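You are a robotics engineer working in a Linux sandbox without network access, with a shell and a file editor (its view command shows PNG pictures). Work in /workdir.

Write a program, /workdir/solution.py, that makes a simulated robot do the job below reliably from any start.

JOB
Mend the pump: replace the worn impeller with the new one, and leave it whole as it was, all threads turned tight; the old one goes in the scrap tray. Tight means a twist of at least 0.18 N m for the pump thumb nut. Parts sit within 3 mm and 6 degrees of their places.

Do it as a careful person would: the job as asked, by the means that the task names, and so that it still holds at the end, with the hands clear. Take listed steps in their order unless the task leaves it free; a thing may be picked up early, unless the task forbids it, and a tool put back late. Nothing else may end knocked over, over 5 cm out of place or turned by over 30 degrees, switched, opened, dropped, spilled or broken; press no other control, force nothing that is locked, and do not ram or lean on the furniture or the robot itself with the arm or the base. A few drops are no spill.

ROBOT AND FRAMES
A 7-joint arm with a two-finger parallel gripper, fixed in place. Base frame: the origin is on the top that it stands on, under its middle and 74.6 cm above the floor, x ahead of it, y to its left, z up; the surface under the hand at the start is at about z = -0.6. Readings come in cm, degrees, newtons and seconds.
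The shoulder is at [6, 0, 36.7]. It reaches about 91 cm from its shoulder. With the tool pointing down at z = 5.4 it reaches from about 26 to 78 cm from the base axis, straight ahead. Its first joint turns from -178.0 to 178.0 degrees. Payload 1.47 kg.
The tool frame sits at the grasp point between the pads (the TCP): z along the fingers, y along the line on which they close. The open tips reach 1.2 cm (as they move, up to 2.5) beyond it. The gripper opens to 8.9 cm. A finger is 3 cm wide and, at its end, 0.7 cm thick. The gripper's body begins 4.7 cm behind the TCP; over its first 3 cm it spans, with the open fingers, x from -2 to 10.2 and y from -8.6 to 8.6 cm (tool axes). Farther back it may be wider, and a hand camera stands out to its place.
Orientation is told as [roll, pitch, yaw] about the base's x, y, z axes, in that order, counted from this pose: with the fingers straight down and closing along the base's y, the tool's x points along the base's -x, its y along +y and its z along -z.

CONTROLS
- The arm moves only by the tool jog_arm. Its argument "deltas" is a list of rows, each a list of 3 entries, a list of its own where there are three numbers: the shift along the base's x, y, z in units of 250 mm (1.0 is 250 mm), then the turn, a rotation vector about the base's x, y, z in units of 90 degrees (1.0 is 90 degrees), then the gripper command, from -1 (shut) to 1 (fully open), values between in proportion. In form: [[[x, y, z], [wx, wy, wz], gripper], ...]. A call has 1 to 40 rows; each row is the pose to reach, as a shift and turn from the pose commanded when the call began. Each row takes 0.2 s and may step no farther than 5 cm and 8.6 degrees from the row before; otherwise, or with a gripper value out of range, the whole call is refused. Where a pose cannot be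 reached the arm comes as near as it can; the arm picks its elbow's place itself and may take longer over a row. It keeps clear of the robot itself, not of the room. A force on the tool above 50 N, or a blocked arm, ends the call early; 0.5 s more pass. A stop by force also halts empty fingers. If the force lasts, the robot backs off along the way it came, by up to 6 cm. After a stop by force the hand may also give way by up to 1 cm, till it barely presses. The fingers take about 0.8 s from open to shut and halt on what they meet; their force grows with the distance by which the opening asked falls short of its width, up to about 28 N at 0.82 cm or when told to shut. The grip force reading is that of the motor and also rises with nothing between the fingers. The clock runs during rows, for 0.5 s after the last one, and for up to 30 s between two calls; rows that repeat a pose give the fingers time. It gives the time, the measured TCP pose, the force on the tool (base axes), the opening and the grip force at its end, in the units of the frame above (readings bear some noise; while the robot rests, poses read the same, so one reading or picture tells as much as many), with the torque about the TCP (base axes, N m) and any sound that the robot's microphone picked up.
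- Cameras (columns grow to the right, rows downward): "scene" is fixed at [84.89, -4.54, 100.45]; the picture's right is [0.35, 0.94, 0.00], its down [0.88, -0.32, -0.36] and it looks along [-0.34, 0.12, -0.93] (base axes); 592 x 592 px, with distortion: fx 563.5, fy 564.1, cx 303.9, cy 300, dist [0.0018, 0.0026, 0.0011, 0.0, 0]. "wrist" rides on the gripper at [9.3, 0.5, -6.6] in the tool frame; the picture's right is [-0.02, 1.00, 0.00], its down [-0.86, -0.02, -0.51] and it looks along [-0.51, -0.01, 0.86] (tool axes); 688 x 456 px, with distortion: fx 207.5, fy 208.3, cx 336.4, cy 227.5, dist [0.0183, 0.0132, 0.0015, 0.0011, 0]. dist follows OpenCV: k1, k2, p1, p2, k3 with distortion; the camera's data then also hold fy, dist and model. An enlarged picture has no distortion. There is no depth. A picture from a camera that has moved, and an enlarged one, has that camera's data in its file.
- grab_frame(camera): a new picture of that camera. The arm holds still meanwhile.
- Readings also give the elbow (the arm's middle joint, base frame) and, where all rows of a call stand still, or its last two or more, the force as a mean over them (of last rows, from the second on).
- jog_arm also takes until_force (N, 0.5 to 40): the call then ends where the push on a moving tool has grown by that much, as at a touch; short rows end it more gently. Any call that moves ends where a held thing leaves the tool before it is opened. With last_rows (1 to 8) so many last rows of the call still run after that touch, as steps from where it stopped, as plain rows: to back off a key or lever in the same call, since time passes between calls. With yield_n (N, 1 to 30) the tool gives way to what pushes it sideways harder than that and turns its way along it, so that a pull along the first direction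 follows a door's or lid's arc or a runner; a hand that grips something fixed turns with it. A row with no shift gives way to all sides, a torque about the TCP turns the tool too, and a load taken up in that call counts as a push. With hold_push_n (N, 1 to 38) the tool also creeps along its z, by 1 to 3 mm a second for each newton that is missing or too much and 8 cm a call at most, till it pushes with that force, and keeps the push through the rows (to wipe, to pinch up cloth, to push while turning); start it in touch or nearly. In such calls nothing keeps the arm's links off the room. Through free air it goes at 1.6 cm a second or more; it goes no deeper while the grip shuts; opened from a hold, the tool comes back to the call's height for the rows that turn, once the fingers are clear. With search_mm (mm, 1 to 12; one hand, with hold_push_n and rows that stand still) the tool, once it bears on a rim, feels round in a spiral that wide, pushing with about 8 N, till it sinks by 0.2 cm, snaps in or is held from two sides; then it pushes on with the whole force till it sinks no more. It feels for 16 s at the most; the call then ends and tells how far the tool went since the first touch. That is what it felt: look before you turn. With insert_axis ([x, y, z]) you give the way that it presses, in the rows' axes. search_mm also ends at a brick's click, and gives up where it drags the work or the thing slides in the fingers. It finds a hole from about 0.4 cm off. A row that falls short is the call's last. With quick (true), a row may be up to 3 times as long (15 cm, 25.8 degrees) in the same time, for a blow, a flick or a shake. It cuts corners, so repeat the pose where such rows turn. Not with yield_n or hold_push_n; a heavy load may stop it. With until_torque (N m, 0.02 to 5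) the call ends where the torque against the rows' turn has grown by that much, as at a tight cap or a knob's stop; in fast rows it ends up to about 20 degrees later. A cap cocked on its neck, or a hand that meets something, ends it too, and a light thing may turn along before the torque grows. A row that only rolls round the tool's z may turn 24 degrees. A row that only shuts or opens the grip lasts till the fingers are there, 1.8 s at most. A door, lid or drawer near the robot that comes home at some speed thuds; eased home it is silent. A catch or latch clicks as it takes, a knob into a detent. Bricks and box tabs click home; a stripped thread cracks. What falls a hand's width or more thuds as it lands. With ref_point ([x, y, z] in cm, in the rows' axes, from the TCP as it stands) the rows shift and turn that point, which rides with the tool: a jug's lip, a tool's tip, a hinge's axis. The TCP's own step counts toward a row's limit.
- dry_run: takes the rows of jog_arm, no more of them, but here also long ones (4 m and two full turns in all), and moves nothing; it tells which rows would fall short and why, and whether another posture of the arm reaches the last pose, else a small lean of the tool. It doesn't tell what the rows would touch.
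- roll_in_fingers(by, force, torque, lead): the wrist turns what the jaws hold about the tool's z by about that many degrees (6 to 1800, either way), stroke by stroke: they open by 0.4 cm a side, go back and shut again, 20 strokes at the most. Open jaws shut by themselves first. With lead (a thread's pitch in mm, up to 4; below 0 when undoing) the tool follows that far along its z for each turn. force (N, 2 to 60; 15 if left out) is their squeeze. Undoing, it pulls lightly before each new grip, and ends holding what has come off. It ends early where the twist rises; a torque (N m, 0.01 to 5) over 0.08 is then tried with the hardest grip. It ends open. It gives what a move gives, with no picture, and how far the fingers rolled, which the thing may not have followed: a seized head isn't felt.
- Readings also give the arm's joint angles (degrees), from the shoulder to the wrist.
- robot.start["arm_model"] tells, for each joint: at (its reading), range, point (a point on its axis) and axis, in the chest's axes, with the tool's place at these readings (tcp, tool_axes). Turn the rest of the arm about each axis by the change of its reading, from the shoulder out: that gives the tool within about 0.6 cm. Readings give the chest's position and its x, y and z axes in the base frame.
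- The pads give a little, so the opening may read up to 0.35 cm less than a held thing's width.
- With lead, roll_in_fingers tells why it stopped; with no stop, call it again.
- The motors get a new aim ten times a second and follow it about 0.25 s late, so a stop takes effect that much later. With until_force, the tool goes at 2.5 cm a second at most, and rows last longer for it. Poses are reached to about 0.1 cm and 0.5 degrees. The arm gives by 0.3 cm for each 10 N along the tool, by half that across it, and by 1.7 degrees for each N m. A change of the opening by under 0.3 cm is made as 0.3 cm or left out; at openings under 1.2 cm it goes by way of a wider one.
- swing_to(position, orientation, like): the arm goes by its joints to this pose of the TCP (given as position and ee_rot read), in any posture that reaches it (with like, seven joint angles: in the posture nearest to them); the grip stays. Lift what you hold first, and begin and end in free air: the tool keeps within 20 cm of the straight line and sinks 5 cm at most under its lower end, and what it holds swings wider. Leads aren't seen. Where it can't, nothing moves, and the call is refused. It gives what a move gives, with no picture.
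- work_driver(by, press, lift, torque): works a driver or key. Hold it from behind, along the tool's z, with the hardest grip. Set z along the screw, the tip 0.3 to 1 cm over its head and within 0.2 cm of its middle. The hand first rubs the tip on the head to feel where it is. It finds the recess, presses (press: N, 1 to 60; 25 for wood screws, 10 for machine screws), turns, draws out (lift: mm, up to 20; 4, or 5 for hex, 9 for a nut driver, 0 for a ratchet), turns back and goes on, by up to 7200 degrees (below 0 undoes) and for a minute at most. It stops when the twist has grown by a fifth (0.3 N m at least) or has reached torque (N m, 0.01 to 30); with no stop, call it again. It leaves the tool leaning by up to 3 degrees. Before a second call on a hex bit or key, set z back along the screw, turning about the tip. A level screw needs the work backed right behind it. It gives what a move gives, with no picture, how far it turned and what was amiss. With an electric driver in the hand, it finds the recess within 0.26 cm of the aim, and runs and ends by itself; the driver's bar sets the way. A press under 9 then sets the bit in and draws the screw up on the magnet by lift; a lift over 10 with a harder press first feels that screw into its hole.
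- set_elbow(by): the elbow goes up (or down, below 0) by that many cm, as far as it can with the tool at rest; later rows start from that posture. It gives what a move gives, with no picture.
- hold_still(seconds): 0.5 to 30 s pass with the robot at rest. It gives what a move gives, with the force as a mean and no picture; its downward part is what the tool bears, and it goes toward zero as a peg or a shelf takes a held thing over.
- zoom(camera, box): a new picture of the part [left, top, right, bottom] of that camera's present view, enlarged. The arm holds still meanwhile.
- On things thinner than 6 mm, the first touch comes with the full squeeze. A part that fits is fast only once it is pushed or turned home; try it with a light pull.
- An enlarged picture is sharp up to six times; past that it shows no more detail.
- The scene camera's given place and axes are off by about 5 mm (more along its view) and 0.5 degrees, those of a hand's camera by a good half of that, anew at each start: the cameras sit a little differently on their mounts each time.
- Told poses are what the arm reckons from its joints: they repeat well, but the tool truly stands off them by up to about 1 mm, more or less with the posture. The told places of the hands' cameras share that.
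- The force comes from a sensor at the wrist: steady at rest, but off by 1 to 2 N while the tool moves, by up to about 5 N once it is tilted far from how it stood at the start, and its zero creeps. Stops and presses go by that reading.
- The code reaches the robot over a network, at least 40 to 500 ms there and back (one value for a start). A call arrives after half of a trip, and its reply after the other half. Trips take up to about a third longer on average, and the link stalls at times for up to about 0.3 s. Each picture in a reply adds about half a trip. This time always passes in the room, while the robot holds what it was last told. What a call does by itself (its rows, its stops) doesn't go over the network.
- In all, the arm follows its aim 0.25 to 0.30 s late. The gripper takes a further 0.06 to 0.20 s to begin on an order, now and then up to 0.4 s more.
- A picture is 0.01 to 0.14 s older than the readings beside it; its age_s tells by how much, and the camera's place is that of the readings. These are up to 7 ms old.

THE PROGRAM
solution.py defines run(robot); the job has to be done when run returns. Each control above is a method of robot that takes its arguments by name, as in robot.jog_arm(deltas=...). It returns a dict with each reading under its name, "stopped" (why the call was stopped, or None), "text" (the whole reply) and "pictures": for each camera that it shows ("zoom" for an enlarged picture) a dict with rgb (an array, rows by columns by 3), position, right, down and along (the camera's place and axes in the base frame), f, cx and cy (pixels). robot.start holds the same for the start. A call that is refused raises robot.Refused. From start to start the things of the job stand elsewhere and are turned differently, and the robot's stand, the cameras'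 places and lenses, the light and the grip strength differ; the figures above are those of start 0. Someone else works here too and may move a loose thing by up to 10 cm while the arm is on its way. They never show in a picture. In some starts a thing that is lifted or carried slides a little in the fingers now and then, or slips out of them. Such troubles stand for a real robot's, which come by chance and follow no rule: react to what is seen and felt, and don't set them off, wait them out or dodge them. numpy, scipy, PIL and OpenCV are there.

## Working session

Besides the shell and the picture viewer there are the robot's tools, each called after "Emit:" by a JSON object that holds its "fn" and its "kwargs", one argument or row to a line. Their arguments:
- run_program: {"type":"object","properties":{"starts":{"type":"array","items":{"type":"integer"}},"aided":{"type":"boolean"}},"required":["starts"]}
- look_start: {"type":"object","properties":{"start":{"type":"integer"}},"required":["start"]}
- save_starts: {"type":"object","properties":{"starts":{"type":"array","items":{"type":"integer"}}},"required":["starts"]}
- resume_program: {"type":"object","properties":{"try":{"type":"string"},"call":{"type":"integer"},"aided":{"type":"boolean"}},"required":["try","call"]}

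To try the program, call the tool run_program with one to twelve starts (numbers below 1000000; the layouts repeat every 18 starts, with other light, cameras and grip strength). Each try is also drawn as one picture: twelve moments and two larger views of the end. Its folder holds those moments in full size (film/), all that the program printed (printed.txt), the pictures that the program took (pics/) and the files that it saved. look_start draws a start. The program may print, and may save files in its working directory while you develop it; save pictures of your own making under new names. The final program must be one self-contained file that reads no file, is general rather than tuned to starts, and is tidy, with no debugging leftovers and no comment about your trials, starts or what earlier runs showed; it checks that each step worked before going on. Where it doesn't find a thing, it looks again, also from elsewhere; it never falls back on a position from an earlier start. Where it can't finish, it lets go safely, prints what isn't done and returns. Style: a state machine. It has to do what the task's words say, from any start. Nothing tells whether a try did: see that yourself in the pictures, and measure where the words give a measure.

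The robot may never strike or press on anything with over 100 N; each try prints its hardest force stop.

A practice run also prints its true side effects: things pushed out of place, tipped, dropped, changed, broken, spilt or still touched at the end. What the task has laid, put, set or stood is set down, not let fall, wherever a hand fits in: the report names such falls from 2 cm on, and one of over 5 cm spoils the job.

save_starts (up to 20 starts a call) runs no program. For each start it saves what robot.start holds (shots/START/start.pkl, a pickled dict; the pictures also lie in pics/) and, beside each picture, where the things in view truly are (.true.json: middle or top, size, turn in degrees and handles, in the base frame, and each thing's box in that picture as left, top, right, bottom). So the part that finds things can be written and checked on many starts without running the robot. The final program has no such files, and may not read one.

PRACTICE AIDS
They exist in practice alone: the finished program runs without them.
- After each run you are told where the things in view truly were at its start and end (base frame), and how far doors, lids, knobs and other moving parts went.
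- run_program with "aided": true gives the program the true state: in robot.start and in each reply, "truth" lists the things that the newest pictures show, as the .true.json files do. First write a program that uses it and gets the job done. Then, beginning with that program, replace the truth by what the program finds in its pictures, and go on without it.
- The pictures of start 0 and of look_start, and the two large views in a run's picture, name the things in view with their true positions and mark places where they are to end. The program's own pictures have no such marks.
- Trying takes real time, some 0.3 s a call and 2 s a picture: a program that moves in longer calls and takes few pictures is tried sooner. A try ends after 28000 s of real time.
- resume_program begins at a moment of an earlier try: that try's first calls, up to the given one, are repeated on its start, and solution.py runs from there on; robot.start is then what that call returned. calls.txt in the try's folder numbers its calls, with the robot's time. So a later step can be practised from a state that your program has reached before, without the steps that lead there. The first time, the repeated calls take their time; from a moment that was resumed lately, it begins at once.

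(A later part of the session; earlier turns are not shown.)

```bash
cd /workdir && sed -n 1,300p src/30_job.py
```

```text
# ---------------------------------------------------------------- job

TRAVEL_HEIGHT, SEARCH_HEIGHT, SWING_HEIGHT = 20.5, 31.0, 40.0  # of the TCP over the table
STROKE = 135                # the roll to either side with which a nut is turned
TIGHT, TIGHT_AIM = 0.23, 0.3  # the twist that a nut has to take, and the one at which turning ends
PUSH = 38.0                 # the force that drives a push fit home


class Job:
    """The state machine. Each state is a method that gives the next one."""

    def __init__(self, robot):
        self.robot, self.arm = robot, Arm(robot)
        self.kept = [Nut(STUD_X), Nut(-STUD_X), Cover(), Strainer(), Cap()]
        self.worn, self.spare = WornImpeller(), NewImpeller(place=LOST)
        self.parts = [*self.kept, self.worn, self.spare]
        self.part, self.hold = self.parts[0], None  # the part being worked on, and its pose in the tool frame
        self.bench = self.mount = None
        self.lens, self.lens_tool = View(robot.start["pictures"]["wrist"]), self.arm.tool
        self.visits = Counter()

    def run(self):
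        state = self.survey
        state = dev_begin(self, state)  #DEV
        while state:
            self.visits[state, self.part] += 1
            if self.visits[state, self.part] > 10 and state != self.choose:
                state = self.give_up
            dev_state(self, state)  #DEV
            try:
                state = state()
            except (Trouble, self.robot.Refused) as trouble:
                print(f"Setback with the {self.part.name} in {state.__name__}: {trouble}.")
                log('TROUBLE', state.__name__, self.part.name, trouble)  #DEV
                if isinstance(trouble, Slipped):
                    self.part.pose, self.part.place = self.arm.tool.carry(self.hold), LOST
                self.part.doubtful = True
                state = self.regroup

    @property
    def ceiling(self):
        return self.bench.floor + TRAVEL_HEIGHT

    @property
    def seat(self):
        return self.bench.pump.carry(self.part.seat)

    # ------------------------------------------------------------ looking

    def look(self, point, radius):
        """An enlarged picture from the hand camera of what lies within radius of the point."""
        as_at_start = self.lens_tool.world(self.arm.tool.local(point))
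        half = np.clip(radius * self.lens.pixels_per_cm(as_at_start), 38, self.lens.extent / 2)
        middle = np.clip(self.lens.project(as_at_start), half, self.lens.extent - half)
        box = np.concatenate([middle - half, middle + half]).astype(int).tolist()
        reply = self.robot.zoom(camera="wrist", box=box)
        view = View(reply["pictures"]["zoom"], self.mount, self.arm.tool, self.arm.opening)
        if self.arm.holding:
            view.screens = [(self.part.shape, self.arm.tool.carry(self.hold))]
        dev_look(self, reply, view)  #DEV
        return view

    def look_down(self, point, radius, height=TRAVEL_HEIGHT):
        """Takes the hand over the point, or as near as it gets, and looks past what it holds."""
        z = self.bench.floor + height
        aside = 4 + self.part.shape.radius / 2 if self.arm.holding else 0
        tool = rolled(within_reach(at_height(point - 5 * heading(bearing(point)), z)))
        sides = [tool.shifted(side * tool.rot[:, 1]) for side in (aside, -aside)]
        self.arm.travel(min(sides, key=lambda pose: apart(pose.at, self.arm.tool.at)), z)
        return self.look(point, radius)

    def look_around(self, point, radius):
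        """Pictures of the point from four sides."""
        views, z = [], self.bench.floor + SEARCH_HEIGHT
        self.arm.asked = WIDE_OPEN
        for angle in sorted((-135, -45, 45, 135), reverse=bool(roll(self.arm.aim) > 0)):
            at = rolled(at_height(point, z), angle).world([4, 0, 0])
            self.arm.travel(rolled(within_reach(at), angle), z)
            views.append(self.look(point, radius))
        return views

    def sight_pump(self):
        """Brings the pump's pose up to date."""
        bench, shape, freedom = self.bench, self.bench.pump_shape(), slack(xy=0.5, yaw=3)
        views = [self.look_down(bench.pump.world(UP * RIM_Z), 10)]
        pose = spot(views, shape, spun(bench.pump, (0, -3, 3, -6, 6)), 1.5, freedom)[0]
        if pose.score < SEEN:
            views = [self.look_down(bench.pump.world(UP * RIM_Z), SHIFTED + 8, SEARCH_HEIGHT)]
            pose = spot(views, shape, spun(bench.pump, range(-60, 61, 5)), SHIFTED, freedom, 3)[0]
        dev_fit(self, 'pump', views, shape, pose, bench.pump)  #DEV
        if pose.score < SEEN:
            raise Trouble("the pump is not to be seen")
        bench.pump = pose

    def sight_pump_closely(self):
        bench = self.bench
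        views = [self.look(bench.pump.world(UP * RIM_Z), 9)]
        pose = refine(views, bench.pump_shape(), bench.pump, slack(xy=0.2, yaw=0.5))
        dev_fit(self, 'pump near', views, None, pose, bench.pump)  #DEV
        if pose.score < SEEN:
            raise Trouble("the pump has moved")
        bench.pump = pose

    def sight_tray(self):
        bench = self.bench
        for tile in bench.tiles(bench.tray.at):
            views = [self.look_down(tile, SHIFTED + 7, SEARCH_HEIGHT)]
            guesses = spun(Pose(tile), range(0, 180, 6))
            pose = spot(views, TRAY, guesses, SHIFTED, slack(xy=0.5, yaw=4, size=0.02), 3)[0]
            dev_fit(self, 'tray', views, TRAY, pose, bench.tray)  #DEV
            if pose.score > SEEN:
                bench.tray = pose
                return
        raise Trouble("the scrap tray is not to be seen")

    def sight_lying(self):
        """Tells whether the part is seen lying where it was left, and brings its pose up to date."""
        part = self.part
        views = [self.look(part.middle, part.shape.radius + 1.5)]
        pose = spot(views, part.shape, [part.pose], 1.2, part.freedom(xy=0.5, z=0.01))[0]
        dev_fit(self, part.name + ' lying', views, part.shape, pose, part.pose)  #DEV
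        if pose.score > SURE:
            part.pose = pose
        return pose.score > SURE

    def sight_seated(self):
        """How far the part stands above its seat on the pump."""
        part, seat = self.part, self.seat
        views = [self.look(seat.world(part.shape.middle), part.shape.radius + 1)]
        pose = best_of(refine(views, part.core, seat.shifted(UP * z), slack(xy=0.03, z=0.3))
                       for z in np.arange(0, PIN_TOP - part.seat_height, 0.3))
        dev_fit(self, part.name + ' seated', views, part.shape, pose, seat)  #DEV
        if pose.score < SURE:
            part.pose, part.place = seat, LOST
            raise Trouble("it is not seen on its seat")
        return pose.at[2] - seat.at[2]

    def sight_held(self):
        """Measures how the part sits in the fingers. Tells whether it is seen there, along the tool."""
        part, tool = self.part, self.arm.tool
        taken = tool.carry(Pose(self.hold.at, turn(UP * self.hold.yaw) @ turn([180, 0, 0]), self.hold.size))
        views = [self.look(taken.world(UP * part.shape.height / 3), part.shape.radius + 1.0)]
        views[0].screens = []
        straight = spot(views, part.shape, [taken], 0.8, part.freedom(xy=0.2, z=0.2))[0]
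        free = refine(views, part.shape, straight, part.freedom(xy=0.2, z=0.2, tilt=4))
        dev_fit(self, part.name + ' held', views, part.shape, straight, taken)  #DEV
        dev_fit(self, part.name + ' free', views, part.shape, free, taken)  #DEV
        askew = free.score > straight.score + 0.08 and free.relative(straight).tilt > part.askew
        if max(free.score, straight.score) > SEEN:
            self.hold = tool.relative(free if askew else straight)
        return straight.score > SURE and not askew

    def examine(self, point, reach, height):
        """Looks closely for the part, lying any way, within reach of the point and up to height over it."""
        part, size = self.part, self.bench.pump.size
        grain = 0.04 + 0.05 * part.core.radius
        spacing = 15 if part.core.radius > 2 else 22.5
        views = self.look_around(point + UP * (height + part.shape.height) / 2, reach + part.shape.radius + 1)
        guesses = [part.core.resting(point + UP * z, rot, size) for z in np.arange(0, height, 5 * grain)
                   for rot in tilted(np.arange(0, 181, spacing), spacing)]
        roughs = search(views, part.core, guesses, reach, grain, 8)
        for view in views:
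            view.screens = [(self.bench.pump_shape(), self.bench.pump), (TRAY, self.bench.tray)]
        windows = np.geomspace(2.5 * grain, 0.05, 5)
        fits = [refine(views, part.core, rough, slack(xy=0.5, z=0.5, tilt=15), windows) for rough in roughs]
        dev_examine(self, 'examine', views, point, reach, height, fits)  #DEV
        pose = best_of([Pose(point), *(fit for fit in fits if not self.bench.mistaken(part, fit))])
        if part.symmetry and pose.score > SEEN:
            guesses = spun(pose, range(0, part.symmetry, 3))
            pose = spot(views, part.shape, guesses, 0.2, part.freedom(xy=0.3, z=0.3, tilt=3))[0]
        dev_fit(self, part.name + ' examined', views, part.shape, pose, part.pose)  #DEV
        return pose

    def sightings(self):
        """Matches for the lost part on top of the pump and on the table, from its last place outward."""
        part, bench = self.part, self.bench
        lowest = IMPELLER_Z if part.fixing == PRESSED else part.seat_height
        tops = [bench.pump.world([x, 0, max(lowest, RIM_Z * bool(x))]) for x in (0, STUD_X, -STUD_X)]
        for place in sorted(tops + bench.tiles(part.middle), key=lambda place: np.linalg.norm(place - part.middle)):
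            if place[2] > bench.floor + 1:
                yield self.examine(place, 3.6, 3.2)
                continue
            views = self.look_around(place, SHIFTED + part.core.radius)
            guesses = [part.core.resting(place + 0.2 * UP, rot, bench.pump.size) for rot in tilted((0, part.side, 180), 15)]
            roughs = search(views, part.core, guesses, SHIFTED, 0.14, 12)
            dev_examine(self, 'tile', views, place, SHIFTED, 0, roughs)  #DEV
            points = []
            for rough in roughs:
                point = at_height(rough.world(part.core.middle), bench.floor)
                if len(points) < 3 and all(apart(point, other) > 2 for other in points) and not bench.mistaken(part, rough):
                    points.append(point)
                    yield self.examine(point, 1.0 + 0.5 * part.core.radius, 1.0)

    # ------------------------------------------------------------ handling

    def easiest(self, options):
        """Of the options (drawback, tool pose, ...) the best one that the arm gets to, or None."""
        options = sorted((option for option in options if option[0] < np.inf), key=lambda option: option[0])
        return next((option for option in options[:150] if self.arm.can_travel(option[1], self.ceiling)), None)

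    def take(self, tool, width, leeway=0.35):
        """Goes at the part along the tool, from just in front of it, and grips it."""
        arm, along = self.arm, tool.rot[:, 2]
        arm.settle(backed(tool, (tool.at - arm.aim.at) @ along))
        if arm.feel(tool.at[2], way=along):
            if np.linalg.norm(arm.tool.at - tool.at) > 0.4:
                raise Trouble("the fingers met something")
            arm.ease()
        arm.grip(width, leeway)
        self.hold = arm.tool.relative(self.part.pose)
        self.hold.at[1] = tool.local(self.part.pose.at)[1]

    def withdraw(self):
        """Backs the hand out and up, and mends the arm's posture if a lean has twisted it."""
        arm = self.arm
        if arm.tool.at[2] < self.ceiling - 1 and arm.aim.tilt < 175:
            arm.move(backed(arm.aim))
        arm.rise(self.ceiling)
        if arm.contorted and not arm.holding:
            over_pump = at_height(self.bench.pump.at, SWING_HEIGHT)
            arm.rise(self.bench.floor + SEARCH_HEIGHT)
            arm.swing(over_pump)

    def carry_to(self, spots):
        """Takes the held part to just over the easiest of the spots. Gives the tool pose that sets it down."""
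        option = self.easiest(self.bench.set_downs(self.part, self.hold, self.arm.opening, spots))
        if not option:
            raise Trouble("there is no place to set it down")
        log('SET DOWN', option[0], option[1].at, 'roll', roll(option[1]), 'lean', np.degrees(np.arcsin(option[1].rot[2, 0])), 'tilt', option[1].carry(self.hold).tilt)  #DEV
        self.arm.travel(option[1].shifted(UP * 6.5), self.ceiling)
        return option[1]

    def set_down(self, tool, place):
        """Lowers the held part till it bears, lets go and looks whether it stands."""
        part, arm = self.part, self.arm
        if arm.feel(tool.at[2] + 0.8) and arm.tool.at[2] > tool.at[2] + 1.2:
            # Either something lies there or the part has sunk in the fingers: allow for both.
            self.bench.bad_spots.append(tool.at)
            self.hold = arm.tool.relative(tool.carry(self.hold))
            raise Trouble("it bears too early")
        if not arm.feel(self.bench.floor, 2.0, pace=0.15):
            raise Trouble("nothing bears it")
        arm.ease()
        pose = arm.tool.carry(self.hold)
        foot = at_height(pose.world(part.shape.middle), tool.carry(self.hold).world(part.shape.corners)[:, 2].min())
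        part.pose, part.place, part.leaving = Pose(foot, turn(UP * pose.yaw), pose.size), LOST, False
        arm.release()
        self.withdraw()
        if not part.doubtful and self.sight_lying():
            part.place = place

    def on_thread(self):
        """Tries the held nut with a light pull."""
        arm, z = self.arm, self.arm.aim.at[2]
        held_back = arm.strain(0.5, 3.0)
        if held_back:
            arm.follow([Pose(at_height(arm.aim.at, z), arm.aim.rot)])
        return held_back

    def regrip(self, angle):
        """Takes the nut anew at this roll. Gives the twist that the sensor read while the fingers were free."""
        arm = self.arm
        arm.release()
        arm.spin(angle - roll(arm.aim))
        arm.idle, twist = arm.force, arm.twist
        arm.grip(self.part.width * self.seat.size)
        return twist

    # ------------------------------------------------------------ states: getting to know the bench

    def survey(self):
        """Finds the pump, the tray, the new impeller and the bare table, with the arm out of the picture."""
        scene = View(self.robot.start["pictures"]["scene"])
        middle = scene.origin - scene.axes[2] * scene.origin[2] / scene.axes[2, 2]
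        side = (-1) ** self.visits[self.survey, self.part]
        self.arm.rise(SWING_HEIGHT)
        self.arm.swing(at_height(SHOULDER + 30 * heading(bearing(middle) + 75 * side), SWING_HEIGHT))
        views = [View(self.robot.grab_frame(camera="scene")["pictures"]["scene"])]
        covers = spot(views, ROUND_COVER, [Pose(middle + UP * RIM_Z)], 45, slack(xy=0.5, size=0.03), 4)
        pump = best_of(spot(views, SHUT_PUMP, spun(cover.shifted(-UP * RIM_Z * cover.size), range(0, 180, 4)), 1.0,
                            slack(xy=0.5, yaw=3, size=0.03))[0] for cover in covers)
        if pump.score < SEEN:
            raise Trouble("the pump is not to be seen")
        tray = spot(views, TRAY, spun(Pose(middle), range(0, 180, 8)), 50, slack(xy=0.5, yaw=4), 4)[0]
        spare = spot(views, ROUND_IMPELLER, [Pose(middle + UP * BOARD_HEIGHT)], 45, slack(xy=0.5, tilt=5), 4)[0]
        log('survey', [(p.at, p.score) for p in (pump, tray, spare)])  #DEV
        table = TableMap(views[0], pump, [(pump.at, 16), (tray.at, 11), (spare.at, 11)])
        self.bench, self.spare.pose = Bench(self.parts, pump, tray, table), spare
        return self.measure

    def measure(self):
        """Measures the pump and the hand camera's mount from four sides, and the height by touch."""
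        arm, bench, views = self.arm, self.bench, []
        arm.asked = WIDE_OPEN
        for height, angle, aside in ((13, -135, 6), (6, -45, -3), (13, 45, -6), (6, 135, 3)):
            tool = rolled(bench.pump.at + UP * (SHUT_PUMP.height + height), angle)
            arm.move(tool.shifted(aside * tool.rot[:, 1]))
            views.append(self.look(bench.pump.world(UP * 10), 9.5))
```

```bash
cd /workdir && sed -n 300,600p src/30_job.py
```

```text
            views.append(self.look(bench.pump.world(UP * 10), 9.5))
        pump, mount = calibrate(views, bench.pump)
        dev_fit(self, 'pump', views, SHUT_PUMP, pump, bench.pump)  #DEV
        if pump.score < SEEN:
            raise Trouble("the pump is not where it was seen")
        spout = pump.world(UP * SHUT_PUMP.height) + UP * tip_length(0)
        arm.asked = 0.0
        arm.move(rolled(spout + UP * 2.5, 90))
        if not arm.feel(spout[2] - 2.5, pace=0.2):
            raise Trouble("the pump's spout is not where it was seen")
        error = UP * (arm.tool.at[2] - spout[2])
        shift = pump.at + error - bench.pump.at
        bench.pump, self.mount = pump.shifted(error), mount + [*views[0].told[1] @ error, 0, 0, 0]
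        log('calibrated', bench.pump.at, bench.pump.yaw, bench.pump.size, self.mount, error)  #DEV
        bench.table.middle, bench.tray, self.spare.pose = bench.pump.at, bench.tray.shifted(shift), self.spare.pose.shifted(shift)
        return self.choose

    def choose(self):
        """Decides on the next step from where the parts are."""
        if self.part.place == IN_HAND:
            return self.scrap if self.part is self.worn else self.park
        waiting = [part for part in self.parts if part.leaving]
        waiting += [part for part in (self.spare, *reversed(self.kept)) if not part.fast]
        if self.part.place != LOST:
            if not waiting:
                return self.inspect
            self.part = waiting[0]
        return {ON_PUMP: self.grip_fitted, LOOSE: self.fetch, LOST: self.locate}[self.part.place]

    # ------------------------------------------------------------ states: taking apart

    def grip_fitted(self):
        """Grips a part that is on the pump, to take it off or to fit it further."""
        part, arm = self.part, self.arm
        angle = (-STROKE if part.leaving else STROKE) if part.fixing == SCREWED else 0

        def grasp(proud):
            part.pose = self.seat.shifted(UP * proud)
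            return min(part.usual_grasps(), key=lambda tool: abs(roll(tool) - angle))

        arm.asked = part.width * self.seat.size + PLAY
        self.sight_pump()
        highest = (PIN_TOP - part.seat_height) * part.doubtful + max(part.shape.height - part.tip, 2.0)
        arm.travel(grasp(highest + 1.0), self.ceiling)
        self.sight_pump_closely()
        self.take(grasp(max(self.sight_seated(), 0.0)), part.width * self.seat.size)
        part.doubtful = False
        if part.fixing == SCREWED:
            return self.unscrew if part.leaving else self.start_thread
        return self.pull_off if part.leaving else self.push_on

    def unscrew(self):
        part = self.part
        for _ in range(14):
            self.arm.spin(2 * STROKE, THREAD_PITCH)
            if not self.on_thread():
                part.place = IN_HAND
                return self.park
            part.easy_strokes += 1
            self.regrip(-STROKE)
        raise Trouble("it does not come off")

    def pull_off(self):
        part, arm = self.part, self.arm
        seated = arm.tool.at[2]
        if arm.feel(seated + PIN_TOP - part.seat_height + 0.4, 18.0, pace=0.3) or arm.load[2] < -5:
            arm.feel(seated - 0.5)
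            raise Trouble("it does not come off")
        part.place = IN_HAND
        return self.choose

    def park(self):
        stands = self.part.landings(self.hold, self.arm.opening).min() < 15
        self.set_down(self.carry_to(self.bench.free_spots(self.part, 6 if stands else 12)), LOOSE)
        return self.choose

    def scrap(self):
        self.sight_tray()
        tray = self.bench.tray
        middle = at_height(tray.at, self.bench.floor + TRAY_FLOOR)
        tool = self.carry_to([middle, middle - 1.3 * heading(bearing(middle))])
        views = [self.look(tray.world(TRAY.middle), 12)]
        seen = refine(views, TRAY, tray, slack(xy=0.3, yaw=2), (0.3, 0.2, 0.1))
        dev_fit(self, 'tray near', views, TRAY, seen, tray)  #DEV
        self.set_down(tool, IN_TRAY)
        return self.choose

    # ------------------------------------------------------------ states: putting together

    def fetch(self):
        """Picks up a part that stands free, in the grip in which it can be fitted."""
        part, arm = self.part, self.arm
        tools = part.usual_grasps()
        option = self.easiest(zip(self.bench.risks(part, tools), tools, itertools.count()))
        if not option:
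            return self.retrieve
        arm.asked = part.width + 2 * PLAY
        arm.travel(option[1].shifted(UP * (part.shape.height + 1.5)), self.ceiling)
        part.place = LOST
        if not self.sight_lying():
            raise Trouble("it is no longer where it was")
        self.take(part.usual_grasps()[option[2]], part.width * part.pose.size)
        part.place = IN_HAND
        return self.offer if self.sight_held() else self.park

    def offer(self):
        """Lines the held part up with its seat and lowers it till it bears."""
        part, arm = self.part, self.arm
        self.sight_pump()

        def seating():
            seats = spun(self.seat, range(0, 360, part.symmetry or 15))
            tools = [seat.carry(self.hold.relative(Pose(np.zeros(3)))) for seat in seats]
            if part.fixing == SCREWED:
                return min(tools, key=lambda tool: abs(roll(tool) - STROKE))
            return next(filter(reachable, tools))

        entry = (PIN_TOP - part.seat_height) * self.seat.size
        clear = entry + (1.1 if isinstance(part, Strainer) else 0.4)
        arm.travel(seating().shifted(UP * (clear + 1.1)), self.ceiling)
        self.sight_pump_closely()
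        if not self.sight_held():
            raise Trouble("it has turned in the fingers")
        tool = seating()
        arm.settle(tool.shifted(UP * clear))
        arm.feel(tool.at[2] - 0.5, 12.0 if part.fixing == PRESSED else 4.0, pace=0.15)
        proud = arm.tool.at[2] - tool.at[2]
        log('offer gap', proud)  #DEV
        if proud > {SCREWED: entry + 0.4, PRESSED: entry - 0.12, LAID: 0.4}[part.fixing]:
            raise Trouble("it does not go in")
        return self.start_thread if part.fixing == SCREWED else self.push_on

    def push_on(self):
        """Pushes the held part down on its seat and lets go."""
        part, arm = self.part, self.arm
        part.place = ON_PUMP
        if part.fixing == PRESSED:
            seated = arm.tool.at[2] + self.seat.at[2] - arm.tool.world(self.hold.at)[2]
            arm.feel(seated - 0.6, PUSH if part is self.spare else PUSH / 2, pace=0.15)
            log('push gap', arm.tool.at[2] - seated)  #DEV
        arm.ease()
        arm.release()
        return self.press_cap if isinstance(part, Cap) else self.check_seat

    def press_cap(self):
        """Presses on the cap with the fingertips, as it may take more force than the grip passes on."""
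        arm, top = self.arm, self.seat.world(UP * CAP.height) + UP * tip_length(0)
        arm.rise(top[2] + 1.5)
        arm.open(0.0)
        arm.settle(Pose(top + UP * 1.2, arm.aim.rot))
        if not arm.feel(top[2] - 0.5, PUSH, pace=0.15):
            raise Trouble("it does not bear the push")
        log('press gap', arm.tool.at[2] - top[2])  #DEV
        return self.check_seat

    def start_thread(self):
        arm = self.arm
        arm.feel(arm.tool.at[2] - 1.0, pace=0.15)
        arm.spin(-2 * STROKE, THREAD_PITCH, turning=12, until_torque=0.15)
        arm.ease()
        self.part.place = ON_PUMP if self.on_thread() else IN_HAND
        if self.part.place == IN_HAND:
            raise Trouble("it did not catch its thread")
        return self.tighten

    def tighten(self):
        """Runs the nut down stroke by stroke, and turns it in small steps till it takes the twist."""
        part, arm = self.part, self.arm
        for _ in range(12):
            idle = self.regrip(STROKE)
            part.easy_strokes -= 1
            if not arm.spin(-2 * STROKE, THREAD_PITCH, turning=22.5 if part.easy_strokes > 1 else 9, until_torque=0.12):
                continue
            if roll(arm.aim) < 30 - STROKE:
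                idle = self.regrip(0)
            twists = [0.0]
            while len(twists) < 15 and twists[-1] < TIGHT_AIM:
                arm.spin(-2.5)
                twists.append(arm.twist - idle)
            log('twists', np.array(twists))  #DEV
            if max(twists) > TIGHT:
                arm.release()
                return self.check_seat
        part.leaving = True
        raise Trouble("it does not come tight")

    def check_seat(self):
        part, arm = self.part, self.arm
        arm.rise(self.seat.world(UP * part.shape.height)[2] + tip_length(0) + 1.5)
        self.sight_pump_closely()
        if self.sight_seated() > 0.2:
            part.leaving = part.fixing != PRESSED
            raise Trouble("it is not down on its seat")
        part.fast = True
        return self.choose

    def inspect(self):
        """Has a last look into the tray and at the pump, and takes the hand clear."""
        self.part = self.worn
        self.sight_tray()
        if not (self.sight_lying() and self.bench.in_tray(self.worn)):
            self.worn.place = LOST
            return self.locate
        self.sight_pump()
        self.arm.rise(self.bench.floor + SEARCH_HEIGHT)
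        print("The pump is mended and the worn impeller lies in the scrap tray.")

    # ------------------------------------------------------------ states: after a setback

    def regroup(self):
        if self.mount is None:
            return self.survey
        if self.part.place != IN_HAND:
            self.arm.release()
        self.withdraw()
        return self.choose

    def locate(self):
        """Finds the part wherever and however it lies."""
        part, bench = self.part, self.bench
        pose = next((pose for pose in self.sightings() if pose.score > SURE), None)
        if pose is None:
            return self.give_up
        part.pose, part.doubtful = pose, True
        upright, height = pose.tilt < 2 * part.askew, pose.at[2] - bench.floor
        if upright and part.fixing != LAID and apart(pose.at, self.seat.at) < 0.3 and height < PIN_TOP * pose.size:
            part.place = ON_PUMP
        elif part is self.worn and bench.in_tray(part):
            part.place, part.leaving = IN_TRAY, False
        elif (part is not self.worn and pose.tilt < part.askew and height < BOARD_HEIGHT + 0.5
              and bench.gap_from(part)(part.middle) > part.shape.radius + 2):
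            part.pose = Pose(pose.at, turn(UP * pose.yaw), pose.size)
            part.place, part.leaving, part.doubtful = LOOSE, False, False
        return self.retrieve if part.place == LOST else self.choose

    def retrieve(self):
        """Picks the part up as it lies, leaning so that it can be set down more upright."""
        part, arm = self.part, self.arm
        part.place, part.doubtful = LOST, True
        for play in (PLAY, PLAY / 2):
            if option := self.easiest(self.bench.grasps(part, play)):
                break
        else:
            raise Trouble("the fingers cannot get at it")
        _, tool, span = option
        log('GRASP', option[0], tool.at, 'roll', roll(tool), 'lean', np.degrees(np.arcsin(tool.rot[2, 0])), 'span', span, 'middle in tool', tool.local(part.middle), 'axis', tool.relative(part.pose).rot[:, 2])  #DEV
        arm.asked = span + play
        arm.travel(backed(tool), self.ceiling)
        self.take(tool, span, leeway=1.5)
        if arm.feel(backed(tool).at[2], 6.0, way=tool.rot[:, 2]):
            arm.feel(tool.at[2], way=tool.rot[:, 2])
            raise Trouble("it is caught on something")
        part.place = IN_HAND
        return self.choose

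    def give_up(self):
        """Puts down what the hand holds, takes the hand clear and tells what is not done."""
        arm = self.arm
        with suppress(Trouble, self.robot.Refused):
            if self.part.place == IN_HAND:
                self.park()
        with suppress(Trouble, self.robot.Refused):
            if arm.holding and self.part.place == IN_HAND:
                arm.feel(self.bench.floor)
                self.part.place = LOOSE
            arm.release()
            arm.rise(SEARCH_HEIGHT)
        undone = [f"the {part.name} is {part.place} and not fitted anew" for part in (self.spare, *self.kept) if not part.fast]
        if self.worn.place != IN_TRAY:
            undone.insert(0, f"the worn impeller is {self.worn.place}, not in the scrap tray")
        print("Not done: " + ("; ".join(undone) or "the last check") + ".")


def run(robot):
    Job(robot).run()
```

```bash
cd /workdir && cat dev/hooks.py dev/juggle.py dev/p1.py dev/lab.py dev/ev.sh dev/calls.sh dev/sum.sh dev/build.py
```

```text
import pickle, sys, os
np.set_printoptions(precision=2, suppress=True, linewidth=200)
DEV = SimpleNamespace(n=0, truth=None, time=0, pic=None)
def log(*a):
    with open('log.txt', 'a') as f: print(*[round(float(x), 3) if isinstance(x, (float, np.floating)) else x for x in a], file=f)
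def dev_reply(arm, r):
    DEV.time = r['time']
    f = sys._getframe(2); names = []
    while f and len(names) < 2:
        if f.f_code.co_name not in ('send', 'follow'): names.append(f.f_code.co_name)
        f = f.f_back
    extra = [l[:130] for l in r['text'].split('\n') if not any(l.startswith(k) for k in ('time', 'position', 'ee_rot', 'wrist_force:', 'ft_torque', 'gripper_width', 'grip_force', 'joint', 'elbow', 'chest', 'mean f'))]
    extra = [e.replace('the force on the tool changed by as much as was asked; the commanded pose now lies on the row', 'FORCE')[:110] for e in extra]
    log('   .', DEV.n, r['time'], '<'.join(names), r['position'], r['ee_rot'], 'F', r['wrist_force'], 'T', r['ft_torque'][2], 'w', r['gripper_width'], *extra, 'J', np.round(r['joint angles']).astype(int))
class Counted:
    def __init__(s, robot): s.r = robot; s.start = robot.start; s.Refused = robot.Refused
    def __getattr__(s, k):
        def call(**kw):
            DEV.n += 1
            return getattr(s.r, k)(**kw)
        return call
def dev_begin(job, state):
    job.robot = job.arm.robot = Counted(job.robot)
    return state
def dev_state(job, state):
    log('STATE', state.__name__, job.part and job.part.name, 'call', DEV.n, 't', DEV.time)
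def P4(p): return None if p is None else (p.at, p.rot, p.size, p.score)
def dev_look(job, reply, view):
    DEV.truth = reply.get('truth'); view.n = DEV.n; view.truth = DEV.truth or []
    with open('looks.pkl', 'ab') as f:
        pickle.dump(dict(n=DEV.n, mount=job.mount, tool=P4(view.tool), opening=view.opening, truth=DEV.truth, pump=P4(job.bench.pump), tray=P4(job.bench.tray), part=job.part.name, index=job.parts.index(job.part), hold=P4(job.hold) if job.arm.holding else None, places=[p.place for p in job.parts], poses=[P4(p.pose) for p in job.parts]), f)
TRUE = {'pump': 'drain pump', 'tray': 'scrap tray', 'thumb': 'thumb nut', 'cover': 'pump cover', 'strainer': 'strainer', 'shaft': 'shaft cap', 'worn': 'worn impeller', 'new': 'new impeller'}
def dev_truth(views, name, at):
    t = [x for v in views for x in v.truth if TRUE[name.split()[0]] in x['name'] and 'centre' in x]
    t = min(t, key=lambda x: apart(x['centre'], at)) if t else None
    return ('TRUE', t['centre'], t.get('yaw'), t.get('tilt')) if t else ()
def dev_fit(job, tag, views, shape, pose, before):
    d = (pose.at - before.at) @ job.arm.tool.rot
    log('  FIT', views[-1].n, tag, 'score %.2f' % pose.score, pose.world(shape.middle) if shape else pose.at, 'yaw %.1f tilt %.1f' % (pose.yaw, pose.tilt), 'd(tool)', d, *dev_truth(views, tag, pose.at))
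    with open('fits.pkl', 'ab') as f: pickle.dump(dict(n=views[-1].n, ns=[v.n for v in views], tag=tag, pose=P4(pose), before=P4(before)), f)
def dev_examine(job, tag, views, point, reach, height, fits):
    log('  ' + tag.upper(), views[-1].n, point, ' '.join('%.2f/t%.0f%s%s' % (p.score, p.tilt, str(p.world(job.part.shape.middle).round(1)), 'x' * bool(job.bench.mistaken(job.part, p))) for p in sorted(fits, key=lambda p: -p.score)[:3]), *dev_truth(views, job.part.name, point))
    with open('fits.pkl', 'ab') as f: pickle.dump(dict(n=views[-1].n, ns=[v.n for v in views], tag=tag, point=point, reach=reach, height=height, fits=[P4(p) for p in fits], pose=P4(fits[0])), f)
# practice only: forced drops. PLAN[i] = list of kinds for part i; STOP = index after which the run ends
def _todo(job): return PLAN[job.parts.index(job.part)]
def juggle(self):
    part, arm, bench = self.part, self.arm, self.bench
    kind = _todo(self).pop(0)
    rng = np.random.default_rng(int(abs(bench.pump.at[0]) * 1000) + DEV.n)
    part.leaving = True
    if kind in 'Aa':
        self.sight_pump()
        off = rng.uniform(0.1, 0.3) if kind == 'a' else rng.uniform(0.3, 0.6 + part.core.radius * 0.3)
        at = self.seat.at + UP * (PIN_TOP - part.seat_height + rng.uniform(1, 4)) + off * heading(rng.uniform(0, 360))
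        tools = [s.carry(self.hold.relative(Pose(np.zeros(3)))) for s in spun(Pose(at, self.seat.rot, self.seat.size), range(0, 360, part.symmetry or 15))]
        tool = min(tools, key=lambda t: abs(roll(t)))
    else:
        at = bench.free_spots(part, 12)[0]
        if kind == 'E': at = bench.pump.world([0, rng.choice([-1, 1]) * rng.uniform(4.5, 6), 10 + 6 * (self.kept[2].place == ON_PUMP)])
        lean = {'B': rng.uniform(25, 50), 'b': rng.uniform(0, 8), 'E': 0}[kind]
        tool = stance(at + UP * (rng.uniform(3, 6) + 4), bearing(at) + 180 + rng.uniform(-30, 30), lean)
    arm.travel(tool, self.ceiling + 4 * (kind == 'E'))
    log('FORCED DROP', part.name, kind, tool.at)
    arm.open(min(part.width + 4, 8.9))
    self.visits.clear()
    raise Slipped('forced')
def _wrap(name):
    old = getattr(Job, name)
    def state(self):
        if _todo(self) and not self.part.doubtful: return juggle(self)
        return old(self)
    state.__name__ = name
    setattr(Job, name, state)
for _n in ('park', 'scrap', 'offer'): _wrap(_n)
_choose = Job.choose
def choose(self):
    if self.part.place in (LOOSE, IN_TRAY):
        if _todo(self):
            self.part.doubtful = False
            if self.part.pose.tilt < 10: return self.fetch
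        if self.parts.index(self.part) == STOP: return None
    return _choose(self)
Job.choose = choose
PLAN = [list(s) for s in ('BAa', '', '', '', '', '', '')]; STOP = 0
import sys,pickle,glob,json,time
sys.path.insert(0,'/workdir/dev')
import build
exec(build.source(),globals())
if 'tip_length' not in globals():
    def tip_length(w): return 1.2+np.sqrt(5.5**2-(w/2-0.9)**2)-4.204
np.set_printoptions(precision=3,suppress=True,linewidth=170)
def toolpose(r): return Pose(r['position'],Rotation.from_euler('xyz',r['ee_rot'],degrees=True).as_matrix()@np.diag([-1.,1,-1]))
def load_orbit(f,mount=np.zeros(6)):
    out,truth=pickle.load(open(f,'rb'))
    return [View(p,mount,toolpose(r),r['gripper_width']) for p,r in out],truth
def thing(truth,name): return [t for t in truth if t['name']==name][0]
def draw(view,items,crop=None,size=None):
    im=np.ascontiguousarray(view.rgb[:,:,::-1].astype('u1')); k=1; o=np.zeros(2)
    px=[view.project(sh.edges(p,view)[0]) for sh,p in items]
    if crop and len(px[0]):
        c=(px[0].min(0)+px[0].max(0))/2; h=max((px[0].max(0)-px[0].min(0)).max()/2*crop,10); k=size/(2*h); o=c-h
        im=cv2.warpAffine(im,np.array([[k,0,-k*o[0]],[0,k,-k*o[1]]]),(size,size),flags=cv2.INTER_CUBIC)
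    for q,col in zip(px,[(0,255,0),(0,0,255),(255,255,0),(255,0,255)]*9):
        for u,v in (q-o)*k: cv2.circle(im,(int(round(u)),int(round(v))),1,col,-1)
    return im
def sheet(ims,cols,out='/workdir/tmp/a.png'):
    h=max(i.shape[0] for i in ims); w=max(i.shape[1] for i in ims)
    ims=[cv2.copyMakeBorder(i,0,h-i.shape[0],0,w-i.shape[1],0) for i in ims]
    while len(ims)%cols: ims.append(np.zeros_like(ims[0]))
    cv2.imwrite(out,np.vstack([np.hstack(ims[i:i+cols]) for i in range(0,len(ims),cols)]))
def dims(cases,shape,window=0.1):
    """per rim: least-squares (outward, up) correction over cases=[(views,pose)]"""
    for pts,out,_ in shape.rims:
        if not len(pts): continue
        A=[];b=[]
        for views,pose in cases:
            for v in views:
                key=(id(v),id(shape),window,tuple(pose.at))
                if key not in _c: _c[key]=match_edges(v,shape,pose,window)
                m=_c[key]
                if not m: continue
                d=np.linalg.norm(m.points[:,None]-pts,axis=2); sel=d.min(1)<1e-4
                if not sel.any(): continue
                P=m.points[sel]; o=out[d.argmin(1)[sel]]
                f=lambda Q:((v.project(pose.world(Q))-m.pixels[sel])*m.across[sel]).sum(1)/m.noise
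                e=f(P); A.append(np.c_[(f(P+.01*o)-e)/.01,(f(P+.01*UP)-e)/.01]); b.append(e)
        if not A: continue
        A=np.vstack(A); b=np.concatenate(b)
        best=min((least_squares(lambda x:np.r_[A@x+b,x*2],x0,loss='cauchy') for x0 in ([0,0],[window/2,0],[-window/2,0],[0,window],[0,-window])),key=lambda r:r.cost)
        e=A@best.x+b
        print('rim p0',pts[0],'n',out[0][:2],'N',len(b),'d_out,d_z',best.x,'inl %.2f'%(abs(e)<1.5).mean())
_c={}
def load_pic(f):
    p=json.load(open(f[:-4]+'.json')); p['rgb']=cv2.imread(f)[:,:,::-1]; return p
def unp(f):
    out=[]
    with open(f,'rb') as h:
        while True:
            try: out.append(pickle.load(h))
            except EOFError: return out
def PP(t): return None if t is None else Pose(*t)
class Run:
    def __init__(s,name):
        s.d='/workdir/runs/'+name; s.looks={l['n']:l for l in unp(s.d+'/looks.pkl')}; s.fits=unp(s.d+'/fits.pkl')
        fs=sorted(glob.glob(s.d+'/pics/*_zoom.png'),key=lambda f:int(f.split('/')[-1].split('_')[0]))
        for l,f in zip(s.looks.values(),fs[len(fs)-len(s.looks):]): l['file']=f
    def view(s,n):
        l=s.looks[n]; return View(load_pic(l['file']),l['mount'],PP(l['tool']),l['opening'])
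    def tagged(s,*tags): return [(s.view(f['n']),PP(f['pose']),f) for f in s.fits if f['tag'] in tags]
class FakeRobot:
    Refused=ValueError
    def __init__(s,run):
        s.d='/workdir/runs/'+run
        fs=sorted(glob.glob(s.d+'/pics/*_scene.png'))
        s.start=dict(pickle.load(open('/workdir/shots/0/start.pkl','rb')))
        s.start['pictures']={'scene':load_pic(fs[0]),'wrist':s.start['pictures']['wrist']}; s.scene=load_pic(fs[1])
    def grab_frame(s,camera): return {'pictures':{'scene':s.scene}}
def surveyed(run):
    j=Job(FakeRobot(run)); j.arm.rise=j.arm.swing=lambda *a:None; j.survey(); return j
def bench_for(n):
    p,t,m=pickle.load(open('/workdir/tmp/bench%d.pkl'%n,'rb')); T=TableMap.__new__(TableMap); T.__dict__=m
    parts=[Nut(STUD_X),Nut(-STUD_X),Cover(),Strainer(),Cap(),WornImpeller(),NewImpeller(place=LOST)]
    return Bench(parts,Pose(**p),Pose(**t),T)
def lean_of(t): return np.degrees(np.arcsin(t.rot[2,0]))
def describe(b,part,opts):
    if not opts: return 'NONE'
    c,t,span=min(opts,key=lambda o:o[0]); h=t.relative(part.pose); L=part.landings(h,span); k=L.argmin()
    tl=stance(np.zeros(3),0,LEANS[k]); p=tl.carry(h)
    drop=p.world(part.shape.corners)[:,2].min()-tl.world(finger_room(span))[:,2].min()
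    return 'n=%d c=%.0f lean %.0f roll %.0f span %.1f ax.y %.1f mid %s -> lean %d tilt %.0f drop %.2f'%(len(opts),c,lean_of(t),roll(t),span,h.rot[1,2],(t.local(part.middle)-UP*tip_length(span)).round(1),LEANS[k],p.tilt,drop)
#!/bin/bash
# ev.sh run [from [to]] : events only
awk -v a=${2:-0} -v b=${3:-99999} '{ if ($1==".") n=$2; if (n>=a && n<=b) print }' /workdir/runs/$1/log.txt | grep -E "${PAT:-TROUBLE|FORCED|GRASP|SET DOWN|TILE|EXAMINE|left the tool|give_up|inspect|above 50}" | sed 's/  */ /g; s/, /,/g; s/\[ /[/g; s/ \]/]/g' | cut -c1-200
#!/bin/bash
# calls.sh run from to
awk -v a=$2 -v b=$3 '{ if ($1==".") n=$2; if (n>=a && n<=b) print }' /workdir/runs/$1/log.txt | sed 's/  */ /g; s/FORCE.*/FORCE/; s/, /,/g' | cut -c1-${4:-190}
#!/bin/bash
# sum.sh runindex : troubles, slides, sounds
for d in /workdir/runs/$1_start*; do echo "== $(basename $d)"; grep -E 'TROUBLE|SLID|SLIP|heard: [^ps]|left|gap' $d/log.txt | sed 's/  */ /g; s/, /,/g' | cut -c1-200 | tr '\n' ';' | sed 's/offer gap /g/g; s/press gap /p/g'; echo; done
import glob,sys
def source(dev=False):
    s=''
    for f in sorted(glob.glob('/workdir/src/*.py')):
        if '05_' not in f: s+=open(f).read()
    s=s.replace('#SHAPES\n',open('/workdir/src/05_shapes.py').read()+'\n')
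    if not dev: s=''.join(l for l in s.splitlines(True) if '#DEV' not in l)
    return s
if __name__=='__main__':
    dev='final' not in sys.argv
    s=source(dev)
    if dev:
        for f in ['/workdir/dev/hooks.py']+sys.argv[1:]: s+='\n\n'+open(f).read()
    open('/workdir/solution.py','w').write(s)
    compile(s,'solution.py','exec')
```

```bash
cd /workdir && for s in 7 6; do echo == $s; dev/ev.sh 014_start$s | head -32; done
```

```text
== 7
FORCED DROP thumb nut B [45.34 32.86 7.96]
TROUBLE park thumb nut forced
 TILE 82 [46.36 34. -0.37] 0.51/t0[47.2 34.8 0.7] 0.46/t180[47.2 34.8 0.7] 0.24/t90[38.8 31.1 1.1] TRUE [47.1,34.8,0.4] -24.0 0
 EXAMINE 90 [47.2 34.84 -0.37] 0.67/t0[47.1 34.8 0.3] 0.65/t0[47.1 34.8 0.3] 0.65/t0[47.1 34.8 0.3] TRUE [47.1,34.8,0.4] -24.0 0
FORCED DROP thumb nut A [45.89 14.64 16.45]
TROUBLE offer thumb nut forced
 EXAMINE 112 [45.76 14.37 9.21] 0.20/t115[46.2 15. 11.8] 0.19/t62[49.5 12.9 11.1] 0.16/t77[46.3 12. 11.6]
 EXAMINE 120 [52.26 12.91 9.21] 0.33/t12[52.3 12.9 12.2]x 0.29/t41[52. 14.2 12.] 0.25/t88[54. 12.1 10.7]
 EXAMINE 128 [58.76 11.45 9.21] 0.87/t0[58.9 11.5 10.1]x 0.87/t0[58.9 11.5 10.1]x 0.86/t0[58.9 11.5 10.1]x
 TILE 136 [45.88 14.7 -0.37] 0.45/t180[49.7 25.3 0.7] 0.44/t0[49.7 25.3 0.7] 0.26/t90[53. 6. 1.1]
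 EXAMINE 144 [49.66 25.34 -0.37] 0.37/t179[49.6 25.3 0.3] 0.34/t2[49.6 25.3 -0.2]x 0.25/t40[49.2 25.4 0.4]
 EXAMINE 152 [53.02 6.02 -0.37] 0.24/t72[52. 6. 1.1] 0.19/t98[51.5 7.5 1.7] 0.18/t101[52.6 6.1 0.3]x
 EXAMINE 160 [49.94 20.02 -0.37] 0.18/t71[49.3 18.7 0.5]x 0.17/t67[51.4 20.3 1.] 0.15/t112[51.4 19.5 1.9]
 TILE 168 [45.88 32.7 -0.37] 0.48/t0[49.7 25.4 0.7] 0.46/t180[49.7 25.3 0.7] 0.26/t90[35. 44.6 1.1]
 EXAMINE 176 [49.66 25.42 -0.37] 0.50/t180[49.6 25.3 0.3] 0.49/t0[49.6 25.3 -0.2]x 0.25/t40[49.2 25.4 0.4]
 EXAMINE 184 [34.96 44.6 -0.37] 0.23/t89[35.8 44.9 1.] 0.20/t92[34.2 43. 0.6] 0.17/t86[36.7 46.2 1.6]
 EXAMINE 192 [51.48 20.8 -0.37] 0.19/t87[51.9 20.7 1.2] 0.14/t85[50.8 20.8 0.8] 0.14/t88[51.1 20.6 1.4]
 TILE 200 [63.88 14.7 -0.37] 0.26/t90[71. 16.2 1.1] 0.25/t90[70.5 23. 1.1] 0.24/t90[70.5 18.5 1.1]
 EXAMINE 208 [71.02 16.24 -0.37] 0.27/t78[71.3 16.2 1.2] 0.27/t88[71.2 16.3 1.5] 0.21/t17[70.6 16.9 1.5]
 EXAMINE 216 [70.46 22.96 -0.37] 0.19/t86[70.1 22.3 1.4] 0.19/t83[69.2 22.5 0.5]x 0.18/t91[70.3 24.3 1.2]
 EXAMINE 224 [70.46 18.48 -0.37] 0.29/t85[69. 17.4 0.6] 0.28/t87[69.1 19.9 0.4]x 0.22/t99[70.7 18.6 1.3]
 TILE 232 [45.88 -3.3 -0.37] 0.28/t90[50.1 8.5 1.1] 0.25/t90[45.3 7.8 1.1] 0.24/t90[45.3 7.8 1.1]
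 EXAMINE 240 [50.08 8.46 -0.37] 0.25/t98[49.4 8.6 -0.3]x 0.21/t81[49.6 8.8 0.9] 0.13/t14[49.3 9.1 -0.8]x
 EXAMINE 248 [45.32 7.76 -0.37] 0.21/t72[46.6 7.2 1.] 0.21/t108[46.5 7.4 0.6]x 0.16/t100[44.9 7.8 0.2]x
 EXAMINE 256 [42.52 6.22 -0.37] 0.10/t70[44.2 7.6 1.] 0.04/t74[44.2 6.8 1.7] 0.03/t107[44.1 6.7 1.8]
 TILE 264 [27.88 14.7 -0.37] 0.28/t90[19.8 19.7 1.1] 0.28/t90[23. 22. 1.1] 0.25/t90[21.6 10.4 1.1]
 EXAMINE 272 [19.76 19.74 -0.37] 0.21/t110[18.6 19.3 0.9] 0.20/t110[21.1 21.1 0.9] 0.12/t97[20.8 20.3 1.]
 EXAMINE 280 [22.98 21.98 -0.37] 0.19/t110[23.2 22.5 0.9] 0.16/t109[21.8 21.4 0.6]x 0.14/t72[23. 22.4 1.1]
 EXAMINE 288 [21.58 10.36 -0.37] 0.19/t89[21.6 10.1 1.3] 0.17/t90[22.3 12. 0.4]x 0.16/t90[20.4 11.9 0.6]
 TILE 296 [63.88 -3.3 -0.37] 0.25/t90[57. 5.4 1.1] 0.22/t90[57.3 5.2 1.1] 0.21/t90[68.4 -7.4 1.1]
 EXAMINE 304 [57.02 5.38 -0.37] 0.18/t83[55.7 5.6 0.2]x 0.18/t74[55.3 5.3 1.] 0.14/t72[57.7 7.2 0.9]
 EXAMINE 312 [68.36 -7.36 -0.37] 0.05/t101[67.2 -7.2 0.9] 0.04/t89[67.4 -7.2 1.1] 0.03/t94[69. -5.8 1.5]
== 6
FORCED DROP thumb nut B [46.8 -0.98 6.82]
TROUBLE park thumb nut forced
 TILE 100 [47.98 -1.06 -0.62] 0.58/t0[48.7 -1.1 0.5] 0.51/t180[48.5 -1.1 0.5] 0.26/t90[47.1 9.4 0.9] TRUE [48.6,-1.0,0.3] -73.0 0
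 EXAMINE 108 [48.68 -1.06 -0.62] 0.80/t1[48.6 -1.1 0.1] 0.79/t0[48.6 -1.1 0.1] 0.79/t0[48.6 -1.1 0.1] TRUE [48.6,-1.0,0.3] -73.0 0
FORCED DROP thumb nut A [34.71 24.86 14.05]
TROUBLE offer thumb nut forced
 EXAMINE 130 [34.1 24.88 9.17] 0.19/t91[36.9 22.2 10.7] 0.17/t61[31.6 27.3 10.4] 0.15/t61[36. 21.3 10.7] TRUE [39.9,24.3,1.4] 90.0 90
 EXAMINE 138 [37.62 19.04 9.17] 0.24/t75[39. 21.5 10.1] 0.23/t18[37.8 19.4 13.3] 0.20/t126[39.9 18.3 10.8] TRUE [39.9,24.3,1.4] 90.0 90
 TILE 146 [34.75 24.9 -0.62] 0.24/t90[32.7 22.9 0.9] 0.23/t90[43.2 18.7 0.9] 0.22/t90[24.7 26.9 0.9] TRUE [39.9,24.3,1.4] 90.0 90
 EXAMINE 154 [32.65 22.94 -0.62] 0.27/t72[33. 23.9 0.8] 0.25/t71[33.5 20.9 0.1]x 0.21/t109[31.1 22.4 0.6] TRUE [39.9,24.3,1.4] 90.0 90
 EXAMINE 162 [43.15 18.74 -0.62] 0.27/t100[43.7 19.1 1.1] 0.24/t86[42.2 20.1 1.9] 0.23/t94[41.7 20.1 1.8] TRUE [41.1,13.2,10.2] -99.0 0
 EXAMINE 170 [24.67 26.86 -0.62] 0.00/t90[24.2 27.6 0.7] 0.00/t90[24.2 27. 0.7] 0.00/t90[25.9 28.5 1.2] TRUE [39.9,24.3,1.4] 90.0 90
 EXAMINE 178 [41.13 13.2 9.17] 0.90/t0[41.1 13.2 10.1]x 0.90/t0[41.1 13.2 10.1]x 0.89/t0[41.1 13.2 10.1]x TRUE [41.1,13.2,10.2] -99.0 0
 TILE 186 [34.75 6.9 -0.62] 0.24/t90[32. 18.1 0.9] 0.21/t90[32. 18.1 0.9] 0.21/t90[29.9 0.6 0.9] TRUE [41.1,13.2,10.2] -99.0 0
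 EXAMINE 194 [31.95 18.1 -0.62] 0.41/t70[33.7 16.9 0.9] 0.23/t112[32. 18.6 1.3] 0.19/t110[31.4 19.5 1.4] TRUE [39.9,24.3,1.4] 90.0 90
 EXAMINE 202 [29.85 0.6 -0.62] 0.25/t74[29.7 1.4 0.5] 0.21/t105[30.6 1.5 0.9] 0.21/t104[28.2 1.4 1.] TRUE [41.1,13.2,10.2] -99.0 0
 EXAMINE 210 [28.73 16.7 -0.62] 0.24/t70[28.3 17.2 0.2]x 0.19/t106[30.5 17.7 0.2]x 0.18/t68[30. 17.5 0.2]x TRUE [41.1,13.2,10.2] -99.0 0
 TILE 218 [52.75 24.9 -0.62] 0.30/t90[63.4 25.2 0.9] 0.28/t90[59.6 13. 0.9] 0.28/t90[64. 26.2 0.9] TRUE [39.9,24.3,1.4] 90.0 90
 EXAMINE 226 [63.39 25.18 -0.62] 0.28/t70[61.9 26.4 0.8] 0.24/t19[62.4 25.8 1.] 0.23/t77[62.5 24.6 0.4] TRUE [39.9,24.3,1.4] 90.0 90
 EXAMINE 234 [59.61 13. -0.62] 0.26/t71[58.2 11.6 0.8] 0.20/t107[58.1 13. 1.3] 0.17/t103[60.4 14.5 1.8] TRUE [41.1,13.2,10.2] -99.0 0
 EXAMINE 242 [52.47 19.16 -0.62] 0.30/t74[51.2 19. 0.4] 0.28/t106[51.3 18.6 0.8] 0.25/t104[53. 19.7 0.8] TRUE [41.1,13.2,10.2] -99.0 0
 TILE 250 [16.75 24.9 -0.62] 0.24/t90[23.6 16.9 0.9] 0.24/t90[17.7 22. 0.9] 0.23/t90[18.2 22. 0.9] TRUE [39.9,24.3,1.4] 90.0 90
 EXAMINE 258 [23.61 16.92 -0.62] 0.21/t104[22. 17.8 0.5] 0.15/t13[22.1 17.2 0.3] 0.15/t110[25. 16.8 1.1] TRUE [41.1,13.2,10.2] -99.0 0
 EXAMINE 266 [17.73 21.96 -0.62] 0.20/t86[18.2 21.9 0.7] 0.20/t106[19. 20.3 0.7] 0.17/t93[18.3 21.7 1.8] TRUE [39.9,24.3,1.4] 90.0 90
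 EXAMINE 274 [9.33 30.92 -0.62] 0.19/t107[8.4 31.4 0.2]x 0.17/t71[8.9 31.6 0.4] 0.16/t97[9.2 29.8 0.8] TRUE [39.9,24.3,1.4] 90.0 90
 TILE 282 [34.75 42.9 -0.62] 0.28/t90[24.5 45.4 0.9] 0.28/t90[37.1 46.4 0.9] 0.25/t90[30.6 45.8 0.9] TRUE [39.9,24.3,1.4] 90.0 90
 EXAMINE 290 [24.53 45.42 -0.62] 0.27/t86[25.9 46.6 1.1] 0.25/t74[26. 45. 0.6] 0.24/t90[26. 46.6 1.5] TRUE [39.9,24.3,1.4] 90.0 90
 EXAMINE 298 [37.13 46.4 -0.62] 0.27/t92[35.5 46.4 0.2]x 0.23/t91[35.9 46.4 1.3] 0.22/t71[37.8 46.8 1.] TRUE [39.9,24.3,1.4] 90.0 90
 EXAMINE 306 [30.55 45.84 -0.62] 0.21/t85[28.7 46.6 1.1] 0.20/t110[30.7 46.4 0.9] 0.18/t95[30.5 44.3 1.2] TRUE [39.9,24.3,1.4] 90.0 90
 TILE 314 [52.75 6.9 -0.62] 0.27/t90[53.2 14.7 0.9] 0.27/t90[61. 12.5 0.9] 0.26/t90[53.3 14.5 0.9] TRUE [41.1,13.2,10.2] -99.0 0
 EXAMINE 322 [53.17 14.74 -0.62] 0.31/t110[53.8 14.3 1.1] 0.30/t109[53. 15.7 1.] 0.27/t71[54.6 13.1 0.7] TRUE [41.1,13.2,10.2] -99.0 0
 EXAMINE 330 [61.01 12.5 -0.62] 0.23/t75[59. 13.4 0.6] 0.16/t83[61.1 12.7 1.2] 0.15/t99[60.9 12.5 1.3] TRUE [41.1,13.2,10.2] -99.0 0
```

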